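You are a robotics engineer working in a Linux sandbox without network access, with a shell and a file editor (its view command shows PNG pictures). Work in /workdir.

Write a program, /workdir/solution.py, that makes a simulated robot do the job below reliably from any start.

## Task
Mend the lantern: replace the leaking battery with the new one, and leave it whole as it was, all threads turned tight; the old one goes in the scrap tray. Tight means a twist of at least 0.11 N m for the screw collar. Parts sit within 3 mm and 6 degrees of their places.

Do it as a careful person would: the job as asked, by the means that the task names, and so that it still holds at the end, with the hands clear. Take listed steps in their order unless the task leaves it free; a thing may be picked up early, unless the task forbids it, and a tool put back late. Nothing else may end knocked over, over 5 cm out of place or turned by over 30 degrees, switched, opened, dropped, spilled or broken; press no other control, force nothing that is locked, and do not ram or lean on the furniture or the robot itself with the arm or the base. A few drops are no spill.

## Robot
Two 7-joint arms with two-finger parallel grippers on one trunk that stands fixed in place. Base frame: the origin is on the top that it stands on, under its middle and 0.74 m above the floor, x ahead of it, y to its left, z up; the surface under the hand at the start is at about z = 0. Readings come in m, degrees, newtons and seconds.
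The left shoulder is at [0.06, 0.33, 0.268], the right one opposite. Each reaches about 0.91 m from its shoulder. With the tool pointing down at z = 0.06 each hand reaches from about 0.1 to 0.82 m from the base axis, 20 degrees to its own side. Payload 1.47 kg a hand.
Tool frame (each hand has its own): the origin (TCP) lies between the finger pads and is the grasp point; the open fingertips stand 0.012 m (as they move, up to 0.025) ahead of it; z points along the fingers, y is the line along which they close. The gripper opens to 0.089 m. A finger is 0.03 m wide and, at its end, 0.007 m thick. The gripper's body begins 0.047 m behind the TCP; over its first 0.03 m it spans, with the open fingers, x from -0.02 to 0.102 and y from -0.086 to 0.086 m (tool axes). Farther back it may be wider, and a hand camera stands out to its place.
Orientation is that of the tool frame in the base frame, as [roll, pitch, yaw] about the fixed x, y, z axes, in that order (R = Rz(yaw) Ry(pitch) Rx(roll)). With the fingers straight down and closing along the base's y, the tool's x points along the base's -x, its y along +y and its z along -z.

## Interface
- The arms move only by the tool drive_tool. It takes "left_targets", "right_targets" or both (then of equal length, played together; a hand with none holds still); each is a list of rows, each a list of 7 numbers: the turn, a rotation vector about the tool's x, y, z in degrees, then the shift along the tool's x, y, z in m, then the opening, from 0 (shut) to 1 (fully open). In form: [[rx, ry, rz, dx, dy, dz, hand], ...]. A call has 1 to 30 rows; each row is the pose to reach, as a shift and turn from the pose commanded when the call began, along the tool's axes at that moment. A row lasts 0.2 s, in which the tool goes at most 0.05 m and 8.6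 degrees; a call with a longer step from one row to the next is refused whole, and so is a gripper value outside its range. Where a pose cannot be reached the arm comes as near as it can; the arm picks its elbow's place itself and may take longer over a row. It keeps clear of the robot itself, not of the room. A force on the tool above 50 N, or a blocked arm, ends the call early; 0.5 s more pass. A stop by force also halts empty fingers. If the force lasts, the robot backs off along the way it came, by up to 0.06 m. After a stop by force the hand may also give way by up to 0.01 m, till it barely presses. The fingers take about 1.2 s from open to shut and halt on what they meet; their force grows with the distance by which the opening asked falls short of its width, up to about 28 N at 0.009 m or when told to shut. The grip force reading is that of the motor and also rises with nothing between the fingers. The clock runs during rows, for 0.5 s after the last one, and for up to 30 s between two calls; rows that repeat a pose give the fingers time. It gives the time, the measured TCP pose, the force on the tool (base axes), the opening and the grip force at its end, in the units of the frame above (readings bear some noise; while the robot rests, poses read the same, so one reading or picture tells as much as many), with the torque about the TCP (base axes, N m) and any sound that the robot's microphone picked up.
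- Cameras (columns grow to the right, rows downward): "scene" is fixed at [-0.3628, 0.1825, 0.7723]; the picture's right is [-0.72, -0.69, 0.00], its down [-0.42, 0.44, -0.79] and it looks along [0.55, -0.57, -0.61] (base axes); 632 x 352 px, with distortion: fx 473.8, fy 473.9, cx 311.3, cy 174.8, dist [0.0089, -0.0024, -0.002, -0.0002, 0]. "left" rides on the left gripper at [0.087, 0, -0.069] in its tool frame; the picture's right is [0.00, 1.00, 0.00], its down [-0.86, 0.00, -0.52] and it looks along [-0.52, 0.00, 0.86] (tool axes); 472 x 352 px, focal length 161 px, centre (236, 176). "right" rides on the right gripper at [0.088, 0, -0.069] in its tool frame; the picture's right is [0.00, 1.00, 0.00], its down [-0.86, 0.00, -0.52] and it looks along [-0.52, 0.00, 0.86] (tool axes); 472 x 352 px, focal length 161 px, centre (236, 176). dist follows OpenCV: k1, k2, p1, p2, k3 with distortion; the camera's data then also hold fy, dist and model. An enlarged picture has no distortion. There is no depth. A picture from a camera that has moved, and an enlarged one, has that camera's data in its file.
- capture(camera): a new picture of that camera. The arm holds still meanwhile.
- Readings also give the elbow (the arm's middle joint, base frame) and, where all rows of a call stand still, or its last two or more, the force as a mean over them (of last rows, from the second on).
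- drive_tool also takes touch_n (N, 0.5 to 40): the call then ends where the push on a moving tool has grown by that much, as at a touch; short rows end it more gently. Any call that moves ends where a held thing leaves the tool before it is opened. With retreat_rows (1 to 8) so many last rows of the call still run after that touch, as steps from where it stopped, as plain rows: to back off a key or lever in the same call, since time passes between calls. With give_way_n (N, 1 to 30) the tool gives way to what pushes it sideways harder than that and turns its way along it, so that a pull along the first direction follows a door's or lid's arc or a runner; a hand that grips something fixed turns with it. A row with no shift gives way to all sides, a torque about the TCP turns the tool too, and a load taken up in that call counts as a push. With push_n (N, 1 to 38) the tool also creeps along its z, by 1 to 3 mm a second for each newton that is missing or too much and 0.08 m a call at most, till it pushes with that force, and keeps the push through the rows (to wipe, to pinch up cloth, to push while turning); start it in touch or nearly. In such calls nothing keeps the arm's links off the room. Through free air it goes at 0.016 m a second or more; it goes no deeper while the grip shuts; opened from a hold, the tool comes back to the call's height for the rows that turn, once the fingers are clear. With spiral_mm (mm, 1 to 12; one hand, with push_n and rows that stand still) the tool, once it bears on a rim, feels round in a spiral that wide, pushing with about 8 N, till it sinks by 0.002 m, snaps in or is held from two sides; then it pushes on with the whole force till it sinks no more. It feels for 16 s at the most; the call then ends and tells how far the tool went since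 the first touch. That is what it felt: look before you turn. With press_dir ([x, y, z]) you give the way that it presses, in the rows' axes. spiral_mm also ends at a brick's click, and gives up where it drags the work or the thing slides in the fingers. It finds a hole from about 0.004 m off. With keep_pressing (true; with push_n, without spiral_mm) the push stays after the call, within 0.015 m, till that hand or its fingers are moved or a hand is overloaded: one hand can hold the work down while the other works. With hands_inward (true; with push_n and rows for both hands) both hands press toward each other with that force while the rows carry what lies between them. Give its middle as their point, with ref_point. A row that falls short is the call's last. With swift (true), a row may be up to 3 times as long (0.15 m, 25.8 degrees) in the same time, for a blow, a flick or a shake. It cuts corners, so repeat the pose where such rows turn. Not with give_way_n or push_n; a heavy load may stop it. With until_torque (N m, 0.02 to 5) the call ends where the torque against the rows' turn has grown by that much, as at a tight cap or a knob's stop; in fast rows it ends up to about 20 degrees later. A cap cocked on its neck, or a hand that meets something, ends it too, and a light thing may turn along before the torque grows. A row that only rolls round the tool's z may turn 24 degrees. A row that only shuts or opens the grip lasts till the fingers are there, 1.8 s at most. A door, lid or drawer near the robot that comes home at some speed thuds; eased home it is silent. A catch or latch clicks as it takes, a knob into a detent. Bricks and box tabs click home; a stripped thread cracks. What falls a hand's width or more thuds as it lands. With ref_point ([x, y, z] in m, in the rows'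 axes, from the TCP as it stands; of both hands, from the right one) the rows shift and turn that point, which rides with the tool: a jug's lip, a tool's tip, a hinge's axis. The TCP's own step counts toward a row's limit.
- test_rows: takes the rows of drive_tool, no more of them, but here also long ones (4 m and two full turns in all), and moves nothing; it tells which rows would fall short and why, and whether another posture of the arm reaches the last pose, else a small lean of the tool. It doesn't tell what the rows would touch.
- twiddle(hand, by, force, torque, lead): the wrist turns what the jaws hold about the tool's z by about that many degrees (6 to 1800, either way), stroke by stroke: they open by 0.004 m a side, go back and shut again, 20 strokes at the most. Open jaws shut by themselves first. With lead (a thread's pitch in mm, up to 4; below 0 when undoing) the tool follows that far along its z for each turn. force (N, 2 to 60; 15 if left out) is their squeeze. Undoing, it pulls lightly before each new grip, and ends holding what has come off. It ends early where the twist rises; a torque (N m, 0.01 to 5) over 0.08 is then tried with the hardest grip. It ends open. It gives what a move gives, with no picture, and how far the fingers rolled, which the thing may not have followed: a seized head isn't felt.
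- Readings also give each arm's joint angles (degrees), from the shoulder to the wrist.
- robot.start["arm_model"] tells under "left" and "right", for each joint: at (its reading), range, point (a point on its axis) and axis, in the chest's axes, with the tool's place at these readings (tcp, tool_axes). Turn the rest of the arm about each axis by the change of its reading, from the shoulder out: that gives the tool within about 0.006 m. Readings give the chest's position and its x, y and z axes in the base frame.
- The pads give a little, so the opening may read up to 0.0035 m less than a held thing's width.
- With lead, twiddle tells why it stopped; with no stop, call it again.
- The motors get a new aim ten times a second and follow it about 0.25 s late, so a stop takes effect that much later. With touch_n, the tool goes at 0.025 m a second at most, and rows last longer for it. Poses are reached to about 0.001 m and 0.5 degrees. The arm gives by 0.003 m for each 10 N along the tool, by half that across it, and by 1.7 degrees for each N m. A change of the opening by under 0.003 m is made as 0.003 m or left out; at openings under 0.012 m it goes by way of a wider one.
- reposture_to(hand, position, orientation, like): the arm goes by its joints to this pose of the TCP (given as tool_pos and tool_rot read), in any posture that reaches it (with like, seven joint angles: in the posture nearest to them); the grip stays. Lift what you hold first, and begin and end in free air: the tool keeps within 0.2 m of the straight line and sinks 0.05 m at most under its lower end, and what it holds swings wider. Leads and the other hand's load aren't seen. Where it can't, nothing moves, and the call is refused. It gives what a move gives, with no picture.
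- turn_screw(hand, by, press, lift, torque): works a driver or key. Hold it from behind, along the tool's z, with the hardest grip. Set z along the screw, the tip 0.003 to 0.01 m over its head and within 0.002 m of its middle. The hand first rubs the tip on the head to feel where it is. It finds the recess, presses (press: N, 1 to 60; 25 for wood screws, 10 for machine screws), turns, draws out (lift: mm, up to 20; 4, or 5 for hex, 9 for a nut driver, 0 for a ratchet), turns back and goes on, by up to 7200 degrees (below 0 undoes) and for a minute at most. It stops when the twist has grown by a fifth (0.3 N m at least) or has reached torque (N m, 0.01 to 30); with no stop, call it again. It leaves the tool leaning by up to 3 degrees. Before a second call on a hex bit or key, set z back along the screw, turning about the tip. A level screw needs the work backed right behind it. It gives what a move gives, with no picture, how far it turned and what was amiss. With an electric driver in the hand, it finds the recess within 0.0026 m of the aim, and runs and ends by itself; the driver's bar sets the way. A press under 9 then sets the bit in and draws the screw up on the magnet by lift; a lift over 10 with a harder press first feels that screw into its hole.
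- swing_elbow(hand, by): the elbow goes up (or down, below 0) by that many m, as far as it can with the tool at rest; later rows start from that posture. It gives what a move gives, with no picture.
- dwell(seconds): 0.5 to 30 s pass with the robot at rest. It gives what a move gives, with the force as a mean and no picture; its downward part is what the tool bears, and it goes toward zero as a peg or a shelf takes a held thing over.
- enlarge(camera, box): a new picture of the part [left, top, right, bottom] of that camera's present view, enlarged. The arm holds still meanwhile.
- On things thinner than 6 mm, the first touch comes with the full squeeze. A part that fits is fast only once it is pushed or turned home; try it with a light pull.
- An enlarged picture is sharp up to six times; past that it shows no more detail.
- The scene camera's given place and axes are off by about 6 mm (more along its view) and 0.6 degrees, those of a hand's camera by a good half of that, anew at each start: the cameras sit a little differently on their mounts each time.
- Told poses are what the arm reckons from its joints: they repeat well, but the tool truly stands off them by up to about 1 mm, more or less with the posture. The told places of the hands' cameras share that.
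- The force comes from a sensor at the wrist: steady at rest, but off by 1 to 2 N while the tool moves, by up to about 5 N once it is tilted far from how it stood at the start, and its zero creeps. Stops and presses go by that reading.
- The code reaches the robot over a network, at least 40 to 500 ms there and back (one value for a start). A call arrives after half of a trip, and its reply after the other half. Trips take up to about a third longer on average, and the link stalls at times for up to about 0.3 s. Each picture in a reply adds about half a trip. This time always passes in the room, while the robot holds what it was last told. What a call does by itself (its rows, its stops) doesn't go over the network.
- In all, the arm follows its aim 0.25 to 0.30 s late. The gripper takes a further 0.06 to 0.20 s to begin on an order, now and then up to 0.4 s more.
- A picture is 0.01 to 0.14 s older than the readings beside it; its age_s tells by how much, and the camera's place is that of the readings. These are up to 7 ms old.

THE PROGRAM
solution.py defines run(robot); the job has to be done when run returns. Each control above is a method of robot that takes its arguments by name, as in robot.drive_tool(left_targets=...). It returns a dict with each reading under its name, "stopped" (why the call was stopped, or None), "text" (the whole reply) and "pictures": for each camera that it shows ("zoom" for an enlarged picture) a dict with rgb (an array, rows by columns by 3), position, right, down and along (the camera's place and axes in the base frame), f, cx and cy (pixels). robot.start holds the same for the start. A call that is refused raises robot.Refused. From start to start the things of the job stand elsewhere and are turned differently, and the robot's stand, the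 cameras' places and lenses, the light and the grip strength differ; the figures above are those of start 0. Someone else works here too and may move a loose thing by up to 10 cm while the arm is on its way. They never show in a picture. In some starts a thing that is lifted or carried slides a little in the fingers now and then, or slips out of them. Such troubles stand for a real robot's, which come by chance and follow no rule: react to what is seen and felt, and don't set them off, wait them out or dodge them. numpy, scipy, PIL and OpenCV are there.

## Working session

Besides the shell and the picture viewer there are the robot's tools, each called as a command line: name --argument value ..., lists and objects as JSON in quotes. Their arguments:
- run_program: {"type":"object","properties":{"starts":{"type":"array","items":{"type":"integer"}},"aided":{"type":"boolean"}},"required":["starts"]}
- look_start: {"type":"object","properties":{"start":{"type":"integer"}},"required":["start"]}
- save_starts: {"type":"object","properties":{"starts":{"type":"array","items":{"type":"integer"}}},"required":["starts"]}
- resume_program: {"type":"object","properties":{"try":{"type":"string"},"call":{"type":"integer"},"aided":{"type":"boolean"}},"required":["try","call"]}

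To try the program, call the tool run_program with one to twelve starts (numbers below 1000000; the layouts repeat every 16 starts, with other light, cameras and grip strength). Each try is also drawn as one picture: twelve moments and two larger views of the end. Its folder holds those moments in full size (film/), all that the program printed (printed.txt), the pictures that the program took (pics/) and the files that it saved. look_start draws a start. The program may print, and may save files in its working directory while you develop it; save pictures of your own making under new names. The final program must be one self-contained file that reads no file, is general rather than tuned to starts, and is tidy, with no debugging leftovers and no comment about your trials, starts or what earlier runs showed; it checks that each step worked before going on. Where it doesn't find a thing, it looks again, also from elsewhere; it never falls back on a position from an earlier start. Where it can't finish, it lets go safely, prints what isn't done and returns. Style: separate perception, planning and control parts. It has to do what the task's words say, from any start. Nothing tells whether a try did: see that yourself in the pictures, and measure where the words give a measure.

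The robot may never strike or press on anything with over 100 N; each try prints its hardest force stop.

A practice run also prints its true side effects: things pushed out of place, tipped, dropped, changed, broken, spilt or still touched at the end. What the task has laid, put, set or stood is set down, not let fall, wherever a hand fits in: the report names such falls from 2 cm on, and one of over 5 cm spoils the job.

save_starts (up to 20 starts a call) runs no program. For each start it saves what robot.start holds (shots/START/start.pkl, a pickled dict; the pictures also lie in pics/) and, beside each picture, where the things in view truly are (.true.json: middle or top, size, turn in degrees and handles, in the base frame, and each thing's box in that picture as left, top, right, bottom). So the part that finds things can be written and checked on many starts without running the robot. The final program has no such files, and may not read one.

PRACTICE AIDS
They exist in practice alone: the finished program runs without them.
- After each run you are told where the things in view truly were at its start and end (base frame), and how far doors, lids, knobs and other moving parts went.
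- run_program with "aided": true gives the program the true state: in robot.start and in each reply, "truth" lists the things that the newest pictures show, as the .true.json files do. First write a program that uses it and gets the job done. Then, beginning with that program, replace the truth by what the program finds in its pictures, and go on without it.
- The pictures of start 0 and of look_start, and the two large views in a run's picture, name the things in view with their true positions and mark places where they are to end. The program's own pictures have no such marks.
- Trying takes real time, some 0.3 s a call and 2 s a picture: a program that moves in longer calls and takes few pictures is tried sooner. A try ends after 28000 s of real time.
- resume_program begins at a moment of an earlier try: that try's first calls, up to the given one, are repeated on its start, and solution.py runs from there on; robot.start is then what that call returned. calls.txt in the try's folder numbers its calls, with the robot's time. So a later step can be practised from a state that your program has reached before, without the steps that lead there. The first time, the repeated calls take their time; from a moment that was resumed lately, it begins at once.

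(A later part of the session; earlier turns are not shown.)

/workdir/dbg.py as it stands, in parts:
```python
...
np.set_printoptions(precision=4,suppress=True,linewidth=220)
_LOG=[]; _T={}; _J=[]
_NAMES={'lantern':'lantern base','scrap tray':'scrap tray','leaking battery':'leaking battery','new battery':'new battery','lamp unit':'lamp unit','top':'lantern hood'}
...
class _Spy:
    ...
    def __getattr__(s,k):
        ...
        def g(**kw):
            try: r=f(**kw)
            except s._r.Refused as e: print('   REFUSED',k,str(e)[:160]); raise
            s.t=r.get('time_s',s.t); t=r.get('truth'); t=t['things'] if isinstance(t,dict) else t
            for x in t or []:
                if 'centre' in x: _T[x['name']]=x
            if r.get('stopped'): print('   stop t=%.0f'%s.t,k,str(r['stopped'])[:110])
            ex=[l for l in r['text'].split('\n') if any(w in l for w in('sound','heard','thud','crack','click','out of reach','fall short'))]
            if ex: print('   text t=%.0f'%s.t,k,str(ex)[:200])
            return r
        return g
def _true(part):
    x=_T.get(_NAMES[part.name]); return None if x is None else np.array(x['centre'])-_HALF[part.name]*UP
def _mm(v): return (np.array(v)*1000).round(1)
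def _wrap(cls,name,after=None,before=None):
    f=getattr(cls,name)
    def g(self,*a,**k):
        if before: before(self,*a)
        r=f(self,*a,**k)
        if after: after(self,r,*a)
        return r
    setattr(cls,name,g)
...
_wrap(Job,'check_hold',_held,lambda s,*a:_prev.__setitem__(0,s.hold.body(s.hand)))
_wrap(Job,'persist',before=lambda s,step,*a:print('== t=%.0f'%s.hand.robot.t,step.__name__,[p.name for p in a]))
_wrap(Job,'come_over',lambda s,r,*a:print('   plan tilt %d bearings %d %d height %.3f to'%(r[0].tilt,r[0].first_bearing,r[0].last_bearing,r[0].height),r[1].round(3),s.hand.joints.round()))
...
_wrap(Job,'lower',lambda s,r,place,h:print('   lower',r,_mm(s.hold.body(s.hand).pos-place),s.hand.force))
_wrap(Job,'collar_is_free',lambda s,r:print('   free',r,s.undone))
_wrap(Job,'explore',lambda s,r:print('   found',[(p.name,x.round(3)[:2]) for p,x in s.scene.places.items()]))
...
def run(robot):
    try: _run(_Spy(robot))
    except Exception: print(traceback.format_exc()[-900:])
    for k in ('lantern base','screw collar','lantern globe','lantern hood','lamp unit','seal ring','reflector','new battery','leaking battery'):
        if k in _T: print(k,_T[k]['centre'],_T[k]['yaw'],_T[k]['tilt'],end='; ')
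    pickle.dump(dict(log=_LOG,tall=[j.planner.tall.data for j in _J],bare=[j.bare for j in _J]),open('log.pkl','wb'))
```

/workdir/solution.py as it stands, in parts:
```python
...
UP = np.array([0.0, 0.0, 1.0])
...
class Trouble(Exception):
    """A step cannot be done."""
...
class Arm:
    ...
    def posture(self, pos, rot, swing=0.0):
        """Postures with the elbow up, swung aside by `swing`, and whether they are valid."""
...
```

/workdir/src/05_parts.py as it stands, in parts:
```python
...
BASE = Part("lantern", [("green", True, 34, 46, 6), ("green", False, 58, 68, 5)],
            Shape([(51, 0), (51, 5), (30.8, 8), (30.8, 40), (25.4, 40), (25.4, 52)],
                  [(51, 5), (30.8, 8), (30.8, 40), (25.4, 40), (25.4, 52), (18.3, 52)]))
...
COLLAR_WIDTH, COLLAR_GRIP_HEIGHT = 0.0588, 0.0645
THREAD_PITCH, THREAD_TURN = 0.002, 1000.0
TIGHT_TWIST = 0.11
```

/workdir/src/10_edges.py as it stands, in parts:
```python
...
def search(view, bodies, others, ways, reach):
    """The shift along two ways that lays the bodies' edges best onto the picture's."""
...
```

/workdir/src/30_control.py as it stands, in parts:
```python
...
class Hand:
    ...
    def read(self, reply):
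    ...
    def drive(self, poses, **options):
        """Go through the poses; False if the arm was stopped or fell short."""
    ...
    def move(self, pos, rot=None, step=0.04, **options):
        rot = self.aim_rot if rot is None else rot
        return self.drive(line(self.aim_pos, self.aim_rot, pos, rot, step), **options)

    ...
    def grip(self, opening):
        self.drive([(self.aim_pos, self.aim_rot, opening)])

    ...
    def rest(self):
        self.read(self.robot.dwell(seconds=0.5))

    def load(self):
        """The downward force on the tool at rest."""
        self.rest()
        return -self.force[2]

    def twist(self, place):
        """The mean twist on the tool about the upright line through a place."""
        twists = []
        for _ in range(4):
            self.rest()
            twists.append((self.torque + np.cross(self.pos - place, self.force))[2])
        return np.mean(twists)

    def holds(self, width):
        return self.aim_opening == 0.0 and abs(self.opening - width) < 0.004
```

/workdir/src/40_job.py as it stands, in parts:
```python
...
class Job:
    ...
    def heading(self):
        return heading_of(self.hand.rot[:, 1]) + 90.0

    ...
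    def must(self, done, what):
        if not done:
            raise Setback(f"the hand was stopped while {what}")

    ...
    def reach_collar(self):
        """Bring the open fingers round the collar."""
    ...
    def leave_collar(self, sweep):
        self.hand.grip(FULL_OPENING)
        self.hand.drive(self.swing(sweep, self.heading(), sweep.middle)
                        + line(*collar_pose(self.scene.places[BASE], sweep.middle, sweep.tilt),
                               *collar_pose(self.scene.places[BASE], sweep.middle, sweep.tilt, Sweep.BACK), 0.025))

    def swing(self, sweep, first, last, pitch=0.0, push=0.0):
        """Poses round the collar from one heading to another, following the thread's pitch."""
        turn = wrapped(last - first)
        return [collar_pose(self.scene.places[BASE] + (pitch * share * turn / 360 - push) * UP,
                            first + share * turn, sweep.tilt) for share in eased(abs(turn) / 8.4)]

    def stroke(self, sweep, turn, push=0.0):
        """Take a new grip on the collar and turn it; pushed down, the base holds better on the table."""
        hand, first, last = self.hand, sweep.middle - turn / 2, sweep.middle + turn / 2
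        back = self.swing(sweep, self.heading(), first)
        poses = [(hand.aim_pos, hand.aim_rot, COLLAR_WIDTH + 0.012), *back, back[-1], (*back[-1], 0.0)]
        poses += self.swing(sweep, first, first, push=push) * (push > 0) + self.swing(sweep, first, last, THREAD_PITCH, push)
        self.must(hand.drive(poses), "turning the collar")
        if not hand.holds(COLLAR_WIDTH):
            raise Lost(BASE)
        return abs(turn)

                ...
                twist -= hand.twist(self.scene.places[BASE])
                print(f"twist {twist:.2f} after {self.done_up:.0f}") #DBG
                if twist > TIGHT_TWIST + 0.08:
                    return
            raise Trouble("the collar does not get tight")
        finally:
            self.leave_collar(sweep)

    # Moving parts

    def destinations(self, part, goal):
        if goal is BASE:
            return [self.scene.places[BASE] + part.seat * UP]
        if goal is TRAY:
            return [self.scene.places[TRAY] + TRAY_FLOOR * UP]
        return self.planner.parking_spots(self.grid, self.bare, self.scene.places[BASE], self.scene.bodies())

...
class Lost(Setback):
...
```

```bash
cd /workdir && python - <<'E'
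p='src/40_job.py'; s=open(p).read()
a=s.index("    def stroke(self"); b=s.index("    # Moving parts")
s=s[:a]+'''    def stroke(self, sweep, turn, press=False):
        """Take a new grip on the collar and turn it; pressed down, the base holds fast on the table."""
        hand, first, last = self.hand, sweep.middle - turn / 2, sweep.middle + turn / 2
        back, push = self.swing(sweep, self.heading(), first), 0.0025 * press
        poses = [(hand.aim_pos, hand.aim_rot, COLLAR_WIDTH + 0.012), *back, back[-1], (*back[-1], 0.0)]
        poses += self.swing(sweep, first, first, push=push) * 2 * press + self.swing(sweep, first, last, THREAD_PITCH, push)
        self.must(hand.drive(poses), "turning the collar")
        if not hand.holds(COLLAR_WIDTH):
            raise Lost(BASE)
        return abs(turn)

    def collar_is_free(self):
        """Lift the collar a little: while its thread holds, the whole lantern comes along."""
        hand = self.hand
        pos, before = hand.aim_pos, hand.load()
        hand.move(pos + 0.004 * UP)
        weight = hand.load() - before
        hand.move(pos)
        return weight < 3.0

    def collar_twist(self):
        """The twist with which the last stroke ended, against the open hand in the same posture."""
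        hand, place = self.hand, self.scene.places[BASE]
        gripped = hand.twist(place)
        hand.grip(COLLAR_WIDTH + 0.012)
        opened = hand.twist(place)
        hand.rest()
        return gripped - (opened + hand.twist(place)) / 2

    def undo_collar(self):
        sweep = self.reach_collar()
        try:
            self.undone += self.stroke(sweep, 2 * sweep.half, press=True)
            while self.undone < THREAD_TURN or not self.collar_is_free():
                if self.undone > 2.5 * THREAD_TURN:
                    raise Trouble("the collar does not come undone")
                press = not 50 < self.undone < 1.3 * THREAD_TURN
                self.undone += self.stroke(sweep, 2 * sweep.half, press)
        finally:
            self.leave_collar(sweep)

    def tighten_collar(self):
        """Turn the collar on, in shorter strokes toward the end, till two in a row meet a firm twist."""
        sweep, twists = self.reach_collar(), [0.0, 0.0]
        try:
            while min(twists[-2:]) < 2 * TIGHT_TWIST:
                if self.done_up > 2.2 * THREAD_TURN:
                    raise Trouble("the collar does not get tight")
                near = twists[-1] > TIGHT_TWIST or self.done_up + 2 * sweep.half > 0.85 * THREAD_TURN
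                turn = 7.0 if twists[-1] > TIGHT_TWIST else 20.0 if near else 2 * sweep.half
                self.done_up += self.stroke(sweep, -turn, press=near)
                twists.append(self.collar_twist())
        finally:
            self.leave_collar(sweep)

'''+s[b:]
open(p,'w').write(s)
p='src/30_control.py'; s=open(p).read()
a=s.index("    def twist(self"); b=s.index("    def holds")
s=s[:a]+'''    def twist(self, place):
        """The last reading of the twist on the tool, about the upright line through a place."""
        return (self.torque + np.cross(self.pos - place, self.force))[2]

'''+s[b:]
open(p,'w').write(s)
p='src/05_parts.py'; s=open(p).read()
s=s.replace("THREAD_PITCH, THREAD_TURN = 0.002, 1000.0","THREAD_PITCH, THREAD_TURN = 0.002, 1060.0")
open(p,'w').write(s)
p='dbg.py'; s=open(p).read()
s=s.replace("_LOG=[]; _T={}; _J=[]","""_LOG=[]; _T={}; _J=[]; _out=print; _F=open('dbg.txt','w'); _N=[0]; _SEEN={}; _EV=[]
def print(*a,**k): _out(*a,file=_F,flush=True,**k)
_WATCH=('lantern base','scrap tray','new battery','leaking battery','lamp unit','lantern hood')""")
s=s.replace("""                if 'centre' in x: _T[x['name']]=x
""","""                if 'centre' in x: _T[x['name']]=x
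            _N[0]+=1
            held=[_NAMES[j.hold.part.name] for j in _J if j.hold]
            for n in _WATCH:
                if n in _T:
                    c=np.array(_T[n]['centre'])
                    if n in _SEEN and n not in held and np.linalg.norm(c-_SEEN[n])>0.006: print('   MOVED call',_N[0],'t=%.0f'%s.t,n,_SEEN[n],'->',c,'tilt',_T[n]['tilt']); _EV.append('moved '+n)
                    _SEEN[n]=c
""")
s=s.replace("print('== t=%.0f'%s.hand.robot.t,","print('== call %d t=%.0f'%(_N[0],s.hand.robot.t),")
s=s.replace("_wrap(Job,'collar_is_free'","_wrap(Job,'collar_twist',lambda s,r:print('   twist %.2f'%r,s.done_up,_T.get('lantern base',{}).get('yaw')) if s.done_up>800 or abs(r)>0.08 else None)\n_wrap(Job,'collar_is_free'")
s=s.replace("except Exception: print(traceback.format_exc()[-900:])","except Exception: print(traceback.format_exc()); _out(traceback.format_exc().strip().split('\\n')[-1])\n    _out(_EV)")
open(p,'w').write(s)
E
cat src/*.py dbg.py > solution.py
```

```text
(no output)
```

run_program --starts '[32,33,34,35,36,37,38,40]' --aided true

```text
start 32: the program ran to its end; ended at 728 s after 387 calls; force stops 0; side effects: none; picture: runs/017_start32/film.png
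truly, at the start (base frame, m): lantern base middle [0.295, -0.372, 0.026], turned -124.0 degrees; new battery middle [0.159, -0.344, 0.031], turned 20.0 degrees; lamp unit middle [0.295, -0.372, 0.082], turned -124.0 degrees; reflector middle [0.295, -0.372, 0.081], turned -124.0 degrees; lantern globe middle [0.295, -0.372, 0.094], turned -124.0 degrees; screw collar middle [0.295, -0.372, 0.057], turned -124.0 degrees; lantern hood middle [0.295, -0.372, 0.134], turned -124.0 degrees; scrap tray top [0.012, -0.524, 0.004], turned 75.0 degrees; lantern leaflet middle [0.495, -0.44, 0.133], turned -89.0 degrees; peg tub middle [0.265, -0.21, 0.02], turned -86.0 degrees; teal t-shirt middle [0.177, 0.13, 0.022], its own corners (two of the hem, then the upper outer ends) [[0.126, 0.107, 0.003], [0.181, 0.136, 0.002], [0.209, 0.068, 0.001], [0.133, 0.245, 0.002]], the middle of its top edge [0.222, 0.165, 0.002], 22% lying open
truly, at the end (base frame, m): lantern base middle [0.295, -0.371, 0.026], turned -82.0 degrees; lamp unit middle [0.295, -0.371, 0.082], turned -83.0 degrees; reflector middle [0.296, -0.371, 0.081], turned -83.0 degrees; lantern globe middle [0.295, -0.371, 0.094], turned -83.0 degrees; screw collar middle [0.295, -0.371, 0.057], turned -46.0 degrees; lantern hood middle [0.295, -0.371, 0.134], turned -83.0 degrees; leaking battery middle [0.012, -0.523, 0.035], turned -179.0 degrees; scrap tray top [0.012, -0.524, 0.004], turned 75.0 degrees; lantern leaflet middle [0.495, -0.44, 0.133], turned -89.0 degrees; peg tub middle [0.265, -0.21, 0.02], turned -86.0 degrees; scrap tray middle [0.012, -0.524, 0.015], turned 75.0 degrees; cell box middle [0.18, -0.77, 0.012], turned 5.0 degrees; torch box middle [0.045, -0.77, 0.019], turned -2.0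 degrees; clothes peg middle [0.135, -0.11, 0.008], turned 22.0 degrees; night lamp box middle [0.19, -0.86, 0.02], turned -4.0 degrees; adaptor box middle [0.295, -0.89, 0.02], turned -86.0 degrees
TypeError: can't multiply sequence by non-int of type 'numpy.bool'
[]

start 33: the program ran to its end; ended at 618 s after 360 calls; force stops 0; side effects: none; picture: runs/017_start33/film.png
truly, at the start (base frame, m): lantern base middle [0.203, -0.407, 0.026], turned -134.0 degrees; new battery middle [0.063, -0.495, 0.031], turned 86.0 degrees; lamp unit middle [0.203, -0.407, 0.082], turned -134.0 degrees; reflector middle [0.203, -0.407, 0.081], turned -134.0 degrees; lantern globe middle [0.203, -0.407, 0.094], turned -134.0 degrees; screw collar middle [0.203, -0.407, 0.057], turned -134.0 degrees; lantern hood middle [0.203, -0.407, 0.134], turned -134.0 degrees; scrap tray top [0.18, -0.573, 0.004], turned -125.0 degrees; torch box middle [0.045, -0.77, 0.019], turned -2.0 degrees; cell box middle [0.18, -0.77, 0.012], turned 5.0 degrees; candle box middle [0.05, -0.86, 0.015], turned 2.0 degrees; night lamp box middle [0.19, -0.86, 0.02], turned -4.0 degrees; scrap tray middle [0.18, -0.573, 0.015], turned -125.0 degrees; peg tub middle [0.265, -0.21, 0.02], turned -86.0 degrees; teal t-shirt middle [0.177, 0.13, 0.022], its own corners (two of the hem, then the upper outer ends) [[0.126, 0.107, 0.003], [0.181, 0.136, 0.002], [0.209, 0.068, 0.001], [0.133, 0.245, 0.002]], the middle of its top edge [0.222, 0.165, 0.002], 22% lying open; lantern leaflet middle [0.48, -0.353, 0.133], turned -87.0 degrees
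truly, at the end (base frame, m): lantern base middle [0.203, -0.407, 0.026], turned -132.0 degrees; lamp unit middle [0.203, -0.407, 0.082], turned -132.0 degrees; seal ring middle [0.203, -0.407, 0.059], turned -132.0 degrees; reflector middle [0.203, -0.406, 0.081], turned -131.0 degrees; lantern globe middle [0.203, -0.407, 0.094], turned -131.0 degrees; screw collar middle [0.203, -0.407, 0.057], turned -90.0 degrees; lantern hood middle [0.203, -0.407, 0.134], turned -131.0 degrees; leaking battery middle [0.176, -0.571, 0.035], turned -150.0 degrees; scrap tray top [0.18, -0.573, 0.004], turned -125.0 degrees; scrap tray middle [0.18, -0.573, 0.015], turned -125.0 degrees; lantern leaflet middle [0.48, -0.353, 0.133], turned -87.0 degrees; cell box middle [0.18, -0.77, 0.012], turned 5.0 degrees; peg tub middle [0.265, -0.21, 0.02], turned -86.0 degrees; torch box middle [0.045, -0.77, 0.019], turned -2.0 degrees; night lamp box middle [0.19, -0.86, 0.02], turned -4.0 degrees; clothes peg middle [0.135, -0.11, 0.008], turned 22.0 degrees
truly, parts that move: brown carton left wall turns from 90 (shut) to 0 (open) degrees: 2 at the start, 2 to 2 on the way, 2 at the end
TypeError: can't multiply sequence by non-int of type 'numpy.bool'
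[]

start 34: the program ran to its end; ended at 615 s after 351 calls; force stops 0; side effects: none; picture: runs/017_start34/film.png
truly, at the start (base frame, m): lantern base middle [0.298, 0.323, 0.026], turned 129.0 degrees; lamp unit middle [0.298, 0.323, 0.082], turned 129.0 degrees; reflector middle [0.298, 0.323, 0.081], turned 129.0 degrees; lantern globe middle [0.298, 0.323, 0.094], turned 129.0 degrees; screw collar middle [0.298, 0.323, 0.057], turned 129.0 degrees; lantern hood middle [0.298, 0.323, 0.134], turned 129.0 degrees; clothes peg middle [0.315, 0.05, 0.008], turned 160.0 degrees; clothes peg middle [0.215, 0.06, 0.008], turned -158.0 degrees; torch box middle [0.305, 0.72, 0.019], turned 178.0 degrees; scrap tray middle [0.163, 0.465, 0.015], turned -171.0 degrees; teal t-shirt middle [0.173, -0.18, 0.022], its own corners (two of the hem, then the upper outer ends) [[0.223, -0.157, 0.003], [0.169, -0.186, 0.002], [0.141, -0.118, 0.001], [0.217, -0.295, 0.002]], the middle of its top edge [0.128, -0.215, 0.002], 22% lying open; peg tub middle [0.085, 0.16, 0.02], turned 94.0 degrees; cell box middle [0.17, 0.72, 0.012], turned -175.0 degrees; candle box middle [0.3, 0.81, 0.015], turned -178.0 degrees
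truly, at the end (base frame, m): lantern base middle [0.298, 0.322, 0.026], turned 129.0 degrees; new battery middle [0.298, 0.322, 0.039], turned 108.0 degrees; lamp unit middle [0.298, 0.322, 0.082], turned 130.0 degrees; seal ring middle [0.298, 0.323, 0.059], turned 129.0 degrees; reflector middle [0.298, 0.322, 0.081], turned 130.0 degrees; lantern globe middle [0.298, 0.322, 0.094], turned 129.0 degrees; screw collar middle [0.298, 0.322, 0.057], turned -171.0 degrees; lantern hood middle [0.298, 0.322, 0.134], turned 129.0 degrees; leaking battery middle [0.16, 0.461, 0.035], turned -176.0 degrees; scrap tray top [0.163, 0.465, 0.004], turned -171.0 degrees; scrap tray middle [0.163, 0.465, 0.015], turned -171.0 degrees; clothes peg middle [0.315, 0.05, 0.008], turned 160.0 degrees; clothes peg middle [0.215, 0.06, 0.008], turned -158.0 degrees; peg tub middle [0.085, 0.16, 0.02], turned 94.0 degrees; torch box middle [0.305, 0.72, 0.019], turned 178.0 degrees; teal t-shirt middle [0.173, -0.18, 0.022], its own corners (two of the hem, then the upper outer ends) [[0.223, -0.157, 0.003], [0.169, -0.186, 0.002], [0.141, -0.118, 0.001], [0.217, -0.295, 0.002]], the middle of its top edge [0.128, -0.215, 0.002], 22% lying open
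truly, parts that move: brown carton left top flap turns from 90 (shut) to 0 (open) degrees: 0 at the start, 0 to 0 on the way, 0 at the end
TypeError: can't multiply sequence by non-int of type 'numpy.bool'
[]

start 35: the program ran to its end; ended at 625 s after 349 calls; force stops 0; side effects: none; picture: runs/017_start35/film.png
truly, at the start (base frame, m): lantern base middle [0.201, 0.382, 0.026], turned 75.0 degrees; new battery middle [0.143, 0.485, 0.031], turned 149.0 degrees; lamp unit middle [0.201, 0.382, 0.082], turned 75.0 degrees; reflector middle [0.201, 0.382, 0.081], turned 75.0 degrees; lantern globe middle [0.201, 0.382, 0.094], turned 75.0 degrees; screw collar middle [0.201, 0.382, 0.057], turned 75.0 degrees; lantern hood middle [0.201, 0.382, 0.134], turned 75.0 degrees; scrap tray top [0.338, 0.544, 0.004], turned -86.0 degrees; clothes peg middle [0.315, 0.05, 0.008], turned 160.0 degrees; clothes peg middle [0.215, 0.06, 0.008], turned -158.0 degrees; adaptor box middle [0.055, 0.84, 0.02], turned 94.0 degrees; night lamp box middle [0.16, 0.81, 0.02], turned 176.0 degrees; cell box middle [0.17, 0.72, 0.012], turned -175.0 degrees; carton leaflet middle [-0.154, 0.93, 0.133], turned 90.0 degrees; teal t-shirt middle [0.173, -0.18, 0.022], its own corners (two of the hem, then the upper outer ends) [[0.223, -0.157, 0.003], [0.169, -0.186, 0.002], [0.141, -0.118, 0.001], [0.217, -0.295, 0.002]], the middle of its top edge [0.128, -0.215, 0.002], 22% lying open; torch box middle [0.305, 0.72, 0.019], turned 178.0 degrees
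truly, at the end (base frame, m): lantern base middle [0.202, 0.384, 0.026], turned 74.0 degrees; new battery middle [0.203, 0.384, 0.039], turned 105.0 degrees; lamp unit middle [0.202, 0.384, 0.082], turned 73.0 degrees; seal ring middle [0.202, 0.384, 0.059], turned 73.0 degrees; reflector middle [0.202, 0.384, 0.081], turned 73.0 degrees; lantern globe middle [0.202, 0.384, 0.094], turned 74.0 degrees; screw collar middle [0.202, 0.384, 0.057], turned 140.0 degrees; lantern hood middle [0.202, 0.384, 0.134], turned 74.0 degrees; leaking battery middle [0.336, 0.543, 0.035], turned 95.0 degrees; scrap tray top [0.338, 0.544, 0.004], turned -86.0 degrees; scrap tray middle [0.338, 0.544, 0.015], turned -86.0 degrees; torch box middle [0.305, 0.72, 0.019], turned 178.0 degrees; cell box middle [0.17, 0.72, 0.012], turned -175.0 degrees; peg tub middle [0.085, 0.16, 0.02], turned 94.0 degrees; candle box middle [0.3, 0.81, 0.015], turned -178.0 degrees; night lamp box middle [0.16, 0.81, 0.02], turned 176.0 degrees
truly, parts that move: brown carton left top flap turns from 90 (shut) to 0 (open) degrees: 0 at the start, 0 to 0 on the way, 0 at the end
TypeError: can't multiply sequence by non-int of type 'numpy.bool'
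[]

start 36: the program ran to its end; ended at 332 s after 188 calls; force stops 0; side effects: none; picture: runs/017_start36/film.png
truly, at the start (base frame, m): lantern base middle [0.204, -0.385, 0.026], turned -74.0 degrees; new battery middle [0.245, -0.546, 0.031], turned -164.0 degrees; lamp unit middle [0.204, -0.385, 0.082], turned -74.0 degrees; reflector middle [0.204, -0.385, 0.081], turned -74.0 degrees; lantern globe middle [0.204, -0.385, 0.094], turned -74.0 degrees; screw collar middle [0.204, -0.385, 0.057], turned -74.0 degrees; lantern hood middle [0.204, -0.385, 0.134], turned -74.0 degrees; scrap tray top [0.065, -0.619, 0.004], turned -177.0 degrees; torch box middle [0.045, -0.77, 0.019], turned -2.0 degrees; cell box middle [0.18, -0.77, 0.012], turned 5.0 degrees; scrap tray middle [0.065, -0.619, 0.015], turned -177.0 degrees; candle box middle [0.05, -0.86, 0.015], turned 2.0 degrees; peg tub middle [0.265, -0.21, 0.02], turned -86.0 degrees; night lamp box middle [0.19, -0.86, 0.02], turned -4.0 degrees; lantern leaflet middle [0.438, -0.376, 0.133], turned -87.0 degrees; teal t-shirt middle [0.177, 0.13, 0.022], its own corners (two of the hem, then the upper outer ends) [[0.126, 0.107, 0.003], [0.181, 0.136, 0.002], [0.209, 0.068, 0.001], [0.133, 0.245, 0.002]], the middle of its top edge [0.222, 0.165, 0.002], 22% lying open
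truly, at the end (base frame, m): lantern base middle [0.205, -0.387, 0.026], turned -63.0 degrees; new battery middle [0.309, -0.534, 0.031], turned 180.0 degrees; lamp unit middle [0.165, -0.522, 0.03], turned -102.0 degrees; seal ring middle [0.165, -0.522, 0.007], turned -101.0 degrees; reflector middle [0.165, -0.522, 0.029], turned -100.0 degrees; lantern globe middle [0.293, -0.462, 0.031], turned -85.0 degrees; screw collar middle [0.292, -0.462, 0.014], turned -71.0 degrees; lantern hood middle [0.293, -0.462, 0.071], turned -85.0 degrees; leaking battery middle [0.065, -0.613, 0.035], turned -131.0 degrees; scrap tray top [0.065, -0.619, 0.004], turned -177.0 degrees; scrap tray middle [0.065, -0.619, 0.015], turned -177.0 degrees; cell box middle [0.18, -0.77, 0.012], turned 5.0 degrees; lantern leaflet middle [0.438, -0.376, 0.133], turned -87.0 degrees; torch box middle [0.045, -0.77, 0.019], turned -2.0 degrees; night lamp box middle [0.19, -0.86, 0.02], turned -4.0 degrees; peg tub middle [0.265, -0.21, 0.02], turned -86.0 degrees
truly, parts that move: brown carton left wall turns from 90 (shut) to 0 (open) degrees: 2 at the start, 2 to 2 on the way, 2 at the end; brown carton left bottom flap turns from 90 (shut) to 0 (open) degrees: 0 at the start, 0 to 0 on the way, 0 at the end
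<run_path>.Setback: the new battery has moved
['moved new battery', 'moved new battery']

start 37: the program ran to its end; ended at 605 s after 356 calls; force stops 0; side effects: none; picture: runs/017_start37/film.png
truly, at the start (base frame, m): lantern base middle [0.217, 0.301, 0.026], turned 114.0 degrees; new battery middle [0.285, 0.427, 0.031], turned 90.0 degrees; lamp unit middle [0.217, 0.301, 0.082], turned 114.0 degrees; reflector middle [0.217, 0.301, 0.081], turned 114.0 degrees; lantern globe middle [0.217, 0.301, 0.094], turned 114.0 degrees; screw collar middle [0.217, 0.301, 0.057], turned 114.0 degrees; lantern hood middle [0.217, 0.301, 0.134], turned 114.0 degrees; scrap tray top [0.184, 0.507, 0.004], turned 176.0 degrees; cell box middle [0.17, 0.72, 0.012], turned -175.0 degrees; night lamp box middle [0.16, 0.81, 0.02], turned 176.0 degrees; torch box middle [0.305, 0.72, 0.019], turned 178.0 degrees; candle box middle [0.3, 0.81, 0.015], turned -178.0 degrees; adaptor box middle [0.055, 0.84, 0.02], turned 94.0 degrees; scrap tray middle [0.184, 0.507, 0.015], turned 176.0 degrees; clothes peg middle [0.315, 0.05, 0.008], turned 160.0 degrees; clothes peg middle [0.215, 0.06, 0.008], turned -158.0 degrees
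truly, at the end (base frame, m): lantern base middle [0.217, 0.301, 0.026], turned 115.0 degrees; new battery middle [0.218, 0.301, 0.039], turned 55.0 degrees; lamp unit middle [0.217, 0.301, 0.082], turned 115.0 degrees; seal ring middle [0.217, 0.301, 0.059], turned 115.0 degrees; reflector middle [0.217, 0.302, 0.081], turned 115.0 degrees; lantern globe middle [0.217, 0.301, 0.094], turned 115.0 degrees; screw collar middle [0.217, 0.301, 0.057], turned 123.0 degrees; lantern hood middle [0.217, 0.301, 0.134], turned 115.0 degrees; leaking battery middle [0.182, 0.503, 0.035], turned -178.0 degrees; scrap tray top [0.184, 0.507, 0.004], turned 175.0 degrees; scrap tray middle [0.184, 0.507, 0.015], turned 175.0 degrees; clothes peg middle [0.315, 0.05, 0.008], turned 160.0 degrees; clothes peg middle [0.215, 0.06, 0.008], turned -158.0 degrees; peg tub middle [0.085, 0.16, 0.02], turned 94.0 degrees; torch box middle [0.305, 0.72, 0.019], turned 178.0 degrees; teal t-shirt middle [0.173, -0.18, 0.022], its own corners (two of the hem, then the upper outer ends) [[0.224, -0.157, 0.003], [0.169, -0.186, 0.002], [0.141, -0.118, 0.001], [0.217, -0.295, 0.002]], the middle of its top edge [0.128, -0.215, 0.002], 22% lying open
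truly, parts that move: brown carton left top flap turns from 90 (shut) to 0 (open) degrees: 0 at the start, 0 to 0 on the way, 0 at the end; brown carton left wall turns from 90 (shut) to 0 (open) degrees: 2 at the start, 2 to 2 on the way, 2 at the end
TypeError: can't multiply sequence by non-int of type 'numpy.bool'
[]

start 38: the program ran to its end; ended at 623 s after 356 calls; force stops 0; side effects: none; picture: runs/017_start38/film.png
truly, at the start (base frame, m): lantern base middle [0.224, -0.383, 0.026], turned -42.0 degrees; new battery middle [0.073, -0.454, 0.031], turned 114.0 degrees; lamp unit middle [0.224, -0.383, 0.082], turned -42.0 degrees; reflector middle [0.224, -0.383, 0.081], turned -42.0 degrees; lantern globe middle [0.224, -0.383, 0.094], turned -42.0 degrees; screw collar middle [0.224, -0.383, 0.057], turned -42.0 degrees; lantern hood middle [0.224, -0.383, 0.134], turned -42.0 degrees; scrap tray top [0.172, -0.561, 0.004], turned 79.0 degrees; torch box middle [0.045, -0.77, 0.019], turned -2.0 degrees; cell box middle [0.18, -0.77, 0.012], turned 5.0 degrees; candle box middle [0.05, -0.86, 0.015], turned 2.0 degrees; night lamp box middle [0.19, -0.86, 0.02], turned -4.0 degrees; peg tub middle [0.265, -0.21, 0.02], turned -86.0 degrees; scrap tray middle [0.172, -0.561, 0.015], turned 79.0 degrees; teal t-shirt middle [0.177, 0.13, 0.022], its own corners (two of the hem, then the upper outer ends) [[0.126, 0.107, 0.003], [0.181, 0.136, 0.002], [0.209, 0.068, 0.001], [0.133, 0.245, 0.002]], the middle of its top edge [0.222, 0.165, 0.002], 22% lying open; lantern leaflet middle [0.485, -0.395, 0.133], turned -88.0 degrees
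truly, at the end (base frame, m): lantern base middle [0.225, -0.388, 0.026], turned -43.0 degrees; lamp unit middle [0.225, -0.388, 0.082], turned -44.0 degrees; seal ring middle [0.225, -0.388, 0.059], turned -44.0 degrees; reflector middle [0.224, -0.387, 0.081], turned -43.0 degrees; lantern globe middle [0.225, -0.387, 0.094], turned -43.0 degrees; screw collar middle [0.225, -0.388, 0.057], turned -25.0 degrees; lantern hood middle [0.225, -0.387, 0.134], turned -43.0 degrees; leaking battery middle [0.169, -0.56, 0.035], turned -74.0 degrees; scrap tray top [0.172, -0.561, 0.004], turned 79.0 degrees; scrap tray middle [0.172, -0.561, 0.015], turned 79.0 degrees; lantern leaflet middle [0.485, -0.395, 0.133], turned -88.0 degrees; peg tub middle [0.265, -0.21, 0.02], turned -86.0 degrees; cell box middle [0.18, -0.77, 0.012], turned 5.0 degrees; torch box middle [0.045, -0.77, 0.019], turned -2.0 degrees; clothes peg middle [0.135, -0.11, 0.008], turned 22.0 degrees; night lamp box middle [0.19, -0.86, 0.02], turned -4.0 degrees
truly, parts that move: brown carton left wall turns from 90 (shut) to 0 (open) degrees: 2 at the start, 2 to 2 on the way, 2 at the end; brown carton left bottom flap turns from 90 (shut) to 0 (open) degrees: 0 at the start, 0 to 0 on the way, 0 at the end
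TypeError: can't multiply sequence by non-int of type 'numpy.bool'
[]

start 40: the program ran to its end; ended at 688 s after 362 calls; force stops 0; side effects: none; picture: runs/017_start40/film.png
truly, at the start (base frame, m): lantern base middle [0.235, 0.305, 0.026], turned 67.0 degrees; new battery middle [0.296, 0.431, 0.031], turned -36.0 degrees; lamp unit middle [0.235, 0.305, 0.082], turned 67.0 degrees; reflector middle [0.235, 0.305, 0.081], turned 67.0 degrees; lantern globe middle [0.235, 0.305, 0.094], turned 67.0 degrees; screw collar middle [0.235, 0.305, 0.057], turned 67.0 degrees; lantern hood middle [0.235, 0.305, 0.134], turned 67.0 degrees; scrap tray top [0.167, 0.457, 0.004], turned 89.0 degrees; clothes peg middle [0.315, 0.05, 0.008], turned 160.0 degrees; clothes peg middle [0.215, 0.06, 0.008], turned -158.0 degrees; scrap tray middle [0.167, 0.457, 0.015], turned 89.0 degrees; torch box middle [0.305, 0.72, 0.019], turned 178.0 degrees; teal t-shirt middle [0.173, -0.18, 0.022], its own corners (two of the hem, then the upper outer ends) [[0.224, -0.157, 0.003], [0.169, -0.186, 0.002], [0.141, -0.118, 0.001], [0.217, -0.295, 0.002]], the middle of its top edge [0.128, -0.215, 0.002], 22% lying open; peg tub middle [0.085, 0.16, 0.02], turned 94.0 degrees
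truly, at the end (base frame, m): lantern base middle [0.235, 0.305, 0.026], turned 81.0 degrees; new battery middle [0.235, 0.304, 0.039], turned -67.0 degrees; lamp unit middle [0.235, 0.305, 0.082], turned 80.0 degrees; seal ring middle [0.235, 0.305, 0.059], turned 80.0 degrees; reflector middle [0.235, 0.305, 0.081], turned 81.0 degrees; lantern globe middle [0.235, 0.304, 0.094], turned 80.0 degrees; screw collar middle [0.235, 0.305, 0.057], turned -159.0 degrees; lantern hood middle [0.235, 0.304, 0.134], turned 80.0 degrees; leaking battery middle [0.165, 0.456, 0.035], turned 138.0 degrees; scrap tray top [0.167, 0.457, 0.004], turned 89.0 degrees; clothes peg middle [0.315, 0.05, 0.008], turned 160.0 degrees; clothes peg middle [0.215, 0.06, 0.008], turned -158.0 degrees; scrap tray middle [0.167, 0.457, 0.015], turned 89.0 degrees; peg tub middle [0.085, 0.16, 0.02], turned 94.0 degrees; teal t-shirt middle [0.173, -0.18, 0.022], its own corners (two of the hem, then the upper outer ends) [[0.224, -0.157, 0.003], [0.169, -0.186, 0.002], [0.141, -0.118, 0.001], [0.217, -0.295, 0.002]], the middle of its top edge [0.128, -0.215, 0.002], 22% lying open
truly, parts that move: brown carton left top flap turns from 90 (shut) to 0 (open) degrees: 0 at the start, 0 to 0 on the way, 0 at the end
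TypeError: can't multiply sequence by non-int of type 'numpy.bool'
[]
```

```bash
cd /workdir && cat > yaws.py <<'E'
import pickle,sys,glob
for d in sorted(glob.glob(f'runs/{sys.argv[1]}_*')):
    D=pickle.load(open(d+'/log.pkl','rb')); o=[]; last=None
    for i,e in enumerate(D['log']):
        T=e['truth']
        if 'lantern base' in T:
            v=(T['lantern base']['yaw'],tuple(T['lantern base']['centre'][:2]))
            if v!=last: o.append((i,v)); last=v
    print(d,o)
E
python yaws.py 017; for s in 32 33 34 35 36 37 38 40; do echo; echo "### $s"; grep -E "sweep|leave|MOVED|REFUSED|text|False|twist|plan|stop" runs/017_start$s/dbg.txt | grep -v "force on the tool changed" | grep -v "free False" | cut -c1-140; done
```

```text
runs/017_start32 [(0, (-124.0, (0.295, -0.372))), (18, (-85.0, (0.295, -0.373))), (52, (-84.0, (0.294, -0.373)))]
runs/017_start33 [(0, (-134.0, (0.203, -0.407))), (18, (-115.0, (0.203, -0.406)))]
runs/017_start34 [(0, (129.0, (0.298, 0.323))), (18, (130.0, (0.297, 0.322)))]
runs/017_start35 [(0, (75.0, (0.201, 0.382))), (18, (77.0, (0.201, 0.382))), (28, (77.0, (0.2, 0.382))), (38, (77.0, (0.201, 0.382)))]
runs/017_start36 [(0, (-74.0, (0.204, -0.385))), (18, (-63.0, (0.205, -0.387)))]
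runs/017_start37 [(0, (114.0, (0.217, 0.301))), (18, (116.0, (0.217, 0.301)))]
runs/017_start38 [(0, (-42.0, (0.224, -0.383))), (18, (-28.0, (0.225, -0.384)))]
runs/017_start40 [(0, (67.0, (0.235, 0.305))), (18, (82.0, (0.235, 0.304))), (28, (82.0, (0.235, 0.305)))]

### 32
   sweep 73.0 80.0 22.0 [-107.   32.   48.  146.   26.   71. -153.]
   leave 1144.0 0.0 [ -97.   42.   50.  134.   10.   80. -145.]
   plan tilt -8 bearings 0 0 height 0.150 to [ 0.312 -0.518  0.   ] [-10. -40.  -0. 153.  -0.  75.   0.]
   plan tilt -16 bearings 15 15 height 0.085 to [ 0.188 -0.522  0.   ] [ -6. -30.  -1. 152.  -4.  74. -10.]
   plan tilt -16 bearings -15 -15 height 0.075 to [ 0.011 -0.521  0.004] [-13. -25.  -0. 156.   3.  64.  10.]
   plan tilt -32 bearings 0 60 height 0.070 to [ 0.295 -0.373  0.008] [ -9. -38.  -1. 168.  -1.  83.   0.]
   plan tilt -8 bearings 15 15 height 0.085 to [ 0.295 -0.373  0.052] [-54. -34.  -1. 165.  -3.  57. -11.]
   plan tilt 0 bearings 0 0 height 0.150 to [ 0.295 -0.373  0.063] [-36. -24.  -1. 155.  -0.  49.   0.]
   sweep 73.0 80.0 22.0 [-107.   32.   48.  146.   25.   71. -153.]
   twist 0.01 836.0 -82.0
   twist -0.02 880.0 -81.0
   twist 0.02 900.0 -81.0
   twist 0.02 920.0 -81.0
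   twist -0.04 940.0 -81.0
   twist -0.06 960.0 -81.0
   twist 0.04 980.0 -81.0
   twist 0.01 1000.0 -81.0
   twist 0.00 1020.0 -82.0
   twist 0.03 1040.0 -82.0
   twist 0.03 1060.0 -82.0
   twist 0.20 1080.0 -82.0
   leave 1144.0 1080.0 [-121.   34.   55.  152.   26.   65. -152.]
    self.done_up += self.stroke(sweep, -turn, press=near)
    poses += self.swing(sweep, first, first, push=push) * 2 * press + self.swing(sweep, first, last, THREAD_PITCH, push)

### 33
   sweep 73.0 100.0 30.0 [-112.   37.   48.  139.    1.   85. -152.]
   leave 1140.0 0.0 [-100.   49.   56.  130.  -15.   97. -145.]
   plan tilt -16 bearings -15 -15 height 0.150 to [ 0.316 -0.49   0.   ] [-32. -52.  -0. 158.   2.  89.  11.]
   plan tilt -24 bearings -15 -15 height 0.105 to [ 0.34  -0.614  0.   ] [-34. -39.  -0. 158.   4.  85.   8.]
   plan tilt -24 bearings 30 30 height 0.070 to [ 0.178 -0.57   0.004] [-17. -36.  -0. 164.  -8.  75. -15.]
   plan tilt -32 bearings 15 30 height 0.070 to [ 0.203 -0.406  0.008] [-79. -22.  -2. 157.  -5.  77.  -5.]
   plan tilt -24 bearings -15 -15 height 0.105 to [ 0.203 -0.406  0.052] [-51.  13.   3. 117.   5.  73.  10.]
   plan tilt -16 bearings -15 -15 height 0.150 to [ 0.204 -0.406  0.063] [-34. -13.  -1. 143.   3.  66.  11.]
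   sweep 65.0 110.0 30.0 [-103.   27.   48.  141.    2.   83. -158.]
   twist -0.03 840.0 -115.0
   twist 0.06 900.0 -115.0
   twist -0.01 920.0 -115.0
   twist 0.02 940.0 -115.0
   twist 0.03 960.0 -115.0
   twist 0.03 980.0 -115.0
   twist 0.02 1000.0 -115.0
   twist 0.02 1020.0 -115.0
   twist -0.01 1040.0 -115.0
   twist 0.07 1060.0 -115.0
   twist 0.10 1080.0 -115.0
   twist 0.34 1100.0 -132.0
   leave 1140.0 1100.0 [-110.   25.   49.  144.    5.   81. -157.]
    self.done_up += self.stroke(sweep, -turn, press=near)
    poses += self.swing(sweep, first, first, push=push) * 2 * press + self.swing(sweep, first, last, THREAD_PITCH, push)

### 34
   sweep 65.0 -170.0 30.0 [ -51.   44.   49.  118.  -14.   98. -153.]
   leave 1140.0 0.0 [ -71.   41.   52.  126.   -2.   87. -146.]
   plan tilt -8 bearings 0 0 height 0.150 to [0.32  0.178 0.   ] [  1. -40.   0. 153.   0.  75.   0.]
   plan tilt -8 bearings 0 0 height 0.085 to [0.328 0.466 0.   ] [  1. -38.   1. 158.   1.  68.  -1.]
   plan tilt -24 bearings 0 0 height 0.070 to [0.159 0.457 0.004] [  0. -16.   2. 149.   0.  71.  -0.]
   plan tilt -8 bearings 0 0 height 0.070 to [0.296 0.322 0.008] [-67. -29.  -1. 162.  -1.  56.   1.]
   plan tilt -8 bearings 0 0 height 0.085 to [0.297 0.322 0.052] [-26. -17.  -1. 152.  -0.  53.   0.]
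   plan tilt -8 bearings 0 0 height 0.150 to [0.297 0.322 0.063] [ 31. -20.  -0. 150.  -0.  58.   0.]
   sweep 65.0 -170.0 30.0 [ -50.   44.   49.  118.  -13.   98. -153.]
   twist 0.04 840.0 128.0
   twist 0.03 900.0 129.0
   twist 0.03 920.0 129.0
   twist -0.00 940.0 129.0
   twist 0.04 960.0 129.0
   twist -0.02 980.0 129.0
   twist 0.00 1000.0 129.0
   twist 0.05 1020.0 129.0
   twist 0.03 1040.0 129.0
   twist 0.03 1060.0 129.0
   twist 0.16 1080.0 129.0
   leave 1140.0 1080.0 [ -48.   46.   52.  117.  -19.  102. -154.]
    self.done_up += self.stroke(sweep, -turn, press=near)
    poses += self.swing(sweep, first, first, push=push) * 2 * press + self.swing(sweep, first, last, THREAD_PITCH, push)

### 35
   sweep 73.0 -180.0 30.0 [ -59.   41.   49.  132.  -24.  101. -159.]
   leave 1140.0 0.0 [ -75.   39.   46.  132.  -12.   96. -156.]
   plan tilt -24 bearings 0 0 height 0.150 to [0.296 0.27  0.   ] [-20. -44.  -0. 155.  -0.  93.   0.]
   plan tilt -24 bearings 0 0 height 0.085 to [0.344 0.382 0.   ] [-19. -42.  -1. 159.  -0.  86.   0.]
   plan tilt -24 bearings 0 0 height 0.070 to [0.336 0.544 0.004] [-20. -37.  -1. 165.  -0.  77.   0.]
   plan tilt -32 bearings 15 15 height 0.070 to [0.2   0.381 0.008] [-67. -21.  -2. 156.   4.  76.   7.]
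   plan tilt -24 bearings 0 0 height 0.085 to [0.201 0.382 0.052] [-12.  -6.   1. 140.   0.  69.   0.]
   plan tilt -24 bearings 0 0 height 0.150 to [0.202 0.382 0.063] [ 14. -17.   1. 147.   0.  74.   0.]
   sweep 65.0 -140.0 30.0 [ -83.   28.   49.  139.   -7.   88. -160.]
   twist -0.01 840.0 74.0
   twist 0.03 900.0 74.0
   twist -0.01 920.0 74.0
   twist -0.00 940.0 74.0
   twist 0.01 960.0 74.0
   twist 0.02 980.0 74.0
   twist 0.08 1000.0 74.0
   twist 0.01 1020.0 74.0
   twist 0.02 1040.0 74.0
   twist 0.02 1060.0 74.0
   twist 0.15 1080.0 74.0
   leave 1140.0 1080.0 [ -80.   32.   51.  137.  -12.   90. -159.]
    self.done_up += self.stroke(sweep, -turn, press=near)
    poses += self.swing(sweep, first, first, push=push) * 2 * press + self.swing(sweep, first, last, THREAD_PITCH, push)

### 36
   sweep 65.0 100.0 22.0 [-107.   20.   48.  148.   11.   79. -160.]
   leave 1100.0 0.0 [-101.   30.   55.  141.   -4.   84. -154.]
   plan tilt -16 bearings -15 -30 height 0.150 to [ 0.292 -0.462  0.   ] [-25. -54.  -0. 159.   3.  90.  10.]
   plan tilt -24 bearings 15 15 height 0.085 to [ 0.164 -0.522  0.   ] [-16. -41.   0. 159.  -4.  86.  -8.]
   plan tilt -24 bearings 15 15 height 0.075 to [ 0.064 -0.619  0.004] [-15. -36.  -0. 164.  -4.  76.  -7.]
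   plan tilt -24 bearings 0 15 height 0.105 to [ 0.205 -0.387  0.008] [-48.  -6.  -2. 141.  -0.  69.   1.]
   MOVED call 181 t=327 new battery [ 0.245 -0.546  0.031] -> [ 0.255 -0.544  0.031] tilt 1
   MOVED call 182 t=329 new battery [ 0.255 -0.544  0.031] -> [ 0.309 -0.534  0.031] tilt 0
   see#33 new battery False 0.08 moved [0. 0.] err [-64.  -12.1]
    self.take(part, plan)

### 37
   sweep 73.0 150.0 30.0 [ -28.   42.   50.  129.  -24.  102. -158.]
   leave 1080.0 0.0 [ -44.   40.   46.  130.  -12.   97. -156.]
   plan tilt -24 bearings 0 0 height 0.150 to [0.348 0.234 0.   ] [ 10. -42.   0. 153.   0.  92.  -0.]
   plan tilt -24 bearings 15 15 height 0.085 to [0.356 0.354 0.   ] [  6. -40.  -1. 158.   3.  85.   8.]
   plan tilt -24 bearings 15 15 height 0.070 to [0.18  0.508 0.004] [  5. -35.  -0. 164.   4.  76.   8.]
   plan tilt -24 bearings 15 15 height 0.070 to [0.217 0.301 0.008] [-29. -14.  -0. 148.   5.  69.   8.]
   plan tilt -24 bearings 15 15 height 0.085 to [0.218 0.301 0.052] [ -8.  -4.   0. 139.   5.  69.   9.]
   plan tilt -24 bearings 0 0 height 0.150 to [0.217 0.301 0.063] [ 18.  -6.   1. 136.   0.  74.   0.]
   sweep 73.0 -180.0 30.0 [ 55.  43. -50. 129.  21. 101. 157.]
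   twist 0.01 840.0 116.0
   twist 0.02 900.0 116.0
   twist -0.00 920.0 116.0
   twist -0.01 940.0 115.0
   twist 0.01 960.0 115.0
   twist 0.03 980.0 115.0
   twist 0.04 1000.0 115.0
   twist 0.02 1020.0 115.0
   twist 0.03 1040.0 115.0
   twist 0.05 1060.0 115.0
   twist 0.18 1080.0 115.0
   leave 1080.0 1080.0 [ 60.  43. -49. 129.  18. 100. 155.]
    self.done_up += self.stroke(sweep, -turn, press=near)
    poses += self.swing(sweep, first, first, push=push) * 2 * press + self.swing(sweep, first, last, THREAD_PITCH, push)

### 38
   sweep 65.0 100.0 22.0 [-104.   22.   48.  146.   12.   78. -158.]
   leave 1100.0 0.0 [ -98.   33.   55.  139.   -3.   84. -152.]
   plan tilt -16 bearings -30 -30 height 0.150 to [ 0.32  -0.486  0.   ] [-25. -50.  -0. 158.   6.  87.  21.]
   plan tilt -16 bearings 0 0 height 0.105 to [ 0.324 -0.606  0.   ] [-17. -46.  -1. 161.  -1.  80.   1.]
   plan tilt -24 bearings 15 15 height 0.070 to [ 0.172 -0.558  0.004] [-13. -31.  -0. 161.  -4.  74.  -8.]
   plan tilt -32 bearings 0 15 height 0.070 to [ 0.225 -0.384  0.008] [-81. -31.  -2. 164.  -1.  80.   1.]
   plan tilt -16 bearings 0 0 height 0.105 to [ 0.225 -0.384  0.052] [-42.   4.  -4. 128.   0.  63.  -0.]
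   plan tilt -16 bearings -15 -15 height 0.150 to [ 0.226 -0.385  0.063] [-33. -13.  -0. 143.   4.  66.  11.]
   sweep 65.0 100.0 30.0 [-103.   22.   48.  146.   12.   78. -158.]
   twist -0.12 780.0 -40.0
   twist 0.00 840.0 -41.0
   twist 0.00 900.0 -43.0
   twist -0.04 920.0 -43.0
   twist -0.02 940.0 -43.0
   twist 0.02 960.0 -43.0
   twist -0.02 980.0 -43.0
   twist 0.04 1000.0 -43.0
   twist 0.02 1020.0 -43.0
   twist 0.09 1040.0 -43.0
   twist 0.14 1060.0 -43.0
   leave 1100.0 1060.0 [-115.   22.   53.  150.   15.   75. -157.]
    self.done_up += self.stroke(sweep, -turn, press=near)
    poses += self.swing(sweep, first, first, push=push) * 2 * press + self.swing(sweep, first, last, THREAD_PITCH, push)

### 40
   sweep 65.0 140.0 30.0 [ 78.  32. -50. 136.   4.  87. 155.]
   leave 1200.0 0.0 [ 68.  42. -58. 130.  20.  96. 153.]
   plan tilt -16 bearings 0 0 height 0.150 to [0.34  0.202 0.   ] [  8. -47.   0. 156.   0.  87.   0.]
   plan tilt -16 bearings 0 0 height 0.085 to [0.36 0.35 0.  ] [  8. -45.   1. 161.   0.  80.  -0.]
   plan tilt -24 bearings 0 0 height 0.070 to [0.168 0.452 0.004] [  7. -30.   1. 160.   0.  74.  -1.]
   plan tilt -24 bearings 0 0 height 0.070 to [0.235 0.305 0.008] [-22. -11.  -0. 146.  -0.  69.   0.]
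   plan tilt -16 bearings 0 0 height 0.085 to [0.235 0.305 0.052] [ -4. -10.   0. 144.   0.  62.  -0.]
   plan tilt -16 bearings 0 0 height 0.150 to [0.235 0.304 0.063] [ 24. -12.   1. 142.   0.  66.  -0.]
   sweep 73.0 160.0 30.0 [ -35.   46.   50.  125.  -22.  104. -156.]
   twist 0.04 840.0 81.0
   twist 0.01 900.0 81.0
   twist 0.04 920.0 81.0
   twist 0.01 940.0 81.0
   twist 0.02 960.0 81.0
   twist 0.03 980.0 81.0
   twist 0.01 1000.0 81.0
   twist 0.04 1020.0 81.0
   twist 0.05 1040.0 81.0
   twist 0.01 1060.0 81.0
   twist 0.15 1080.0 81.0
   leave 1200.0 1080.0 [ -32.   48.   53.  125.  -27.  107. -156.]
    self.done_up += self.stroke(sweep, -turn, press=near)
    poses += self.swing(sweep, first, first, push=push) * 2 * press + self.swing(sweep, first, last, THREAD_PITCH, push)
```

```bash
cd /workdir && cat > stats.py <<'E'
import re,sys,glob,numpy as np
for d in sorted(sum([glob.glob(f'runs/{a}_*') for a in sys.argv[1:]],[])):
    L=open(d+'/dbg.txt').read().split('\n'); print('##',d)
    for l in L:
        m=re.match(r'\s+held#(\d+) ([\d.]+) change \[(.*?)\] lean ([\d.]+) err (.*)',l)
        if m:
            ch=np.array(m[3].split(),float); e=re.search(r'\[(.*?)\]',m[5]); e=np.array(e[1].split(','),float) if e else np.zeros(3)
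            if float(m[2])<0.7 or np.abs(ch).max()>1.5 or float(m[4])>2 or np.abs(e).max()>1.3: print(l[:150])
        m=re.match(r'\s+see#(\d+) (.*) (True|False) ([\d.]+) moved \[(.*?)\] err (.*)',l)
        if m:
            e=np.array(m[6].strip('[]').split(),float) if m[6]!='None' else np.zeros(2)
            if float(m[4])<0.6 or np.abs(e).max()>1.3: print(l[:150])
        if any(w in l for w in('MOVED','REFUSED','text t','lower False','trying again','Trouble','Error','Not done')) or ('stop t' in l and 'as much as was asked' not in l): print(l[:170])
E
python stats.py 017
```

```text
## runs/017_start32
TypeError: can't multiply sequence by non-int of type 'numpy.bool'
## runs/017_start33
   see#53 lantern True 0.51 moved [0.1 0.5] err [-0.2 -0.2]
TypeError: can't multiply sequence by non-int of type 'numpy.bool'
## runs/017_start34
TypeError: can't multiply sequence by non-int of type 'numpy.bool'
## runs/017_start35
   held#34 0.72 change [-4.5 -3.1 -1.2] lean 1.2 err (array([-4. , -3.3, -1.8]), 0)
   held#36 0.79 change [2.  1.9 0.7] lean 0.5 err (array([-2.4, -1.3, -1. ]), 1)
TypeError: can't multiply sequence by non-int of type 'numpy.bool'
## runs/017_start36
   MOVED call 181 t=327 new battery [ 0.245 -0.546  0.031] -> [ 0.255 -0.544  0.031] tilt 1
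   MOVED call 182 t=329 new battery [ 0.255 -0.544  0.031] -> [ 0.309 -0.534  0.031] tilt 0
   see#33 new battery False 0.08 moved [0. 0.] err [-64.  -12.1]
the new battery has moved; trying again
## runs/017_start37
TypeError: can't multiply sequence by non-int of type 'numpy.bool'
## runs/017_start38
TypeError: can't multiply sequence by non-int of type 'numpy.bool'
## runs/017_start40
TypeError: can't multiply sequence by non-int of type 'numpy.bool'
```

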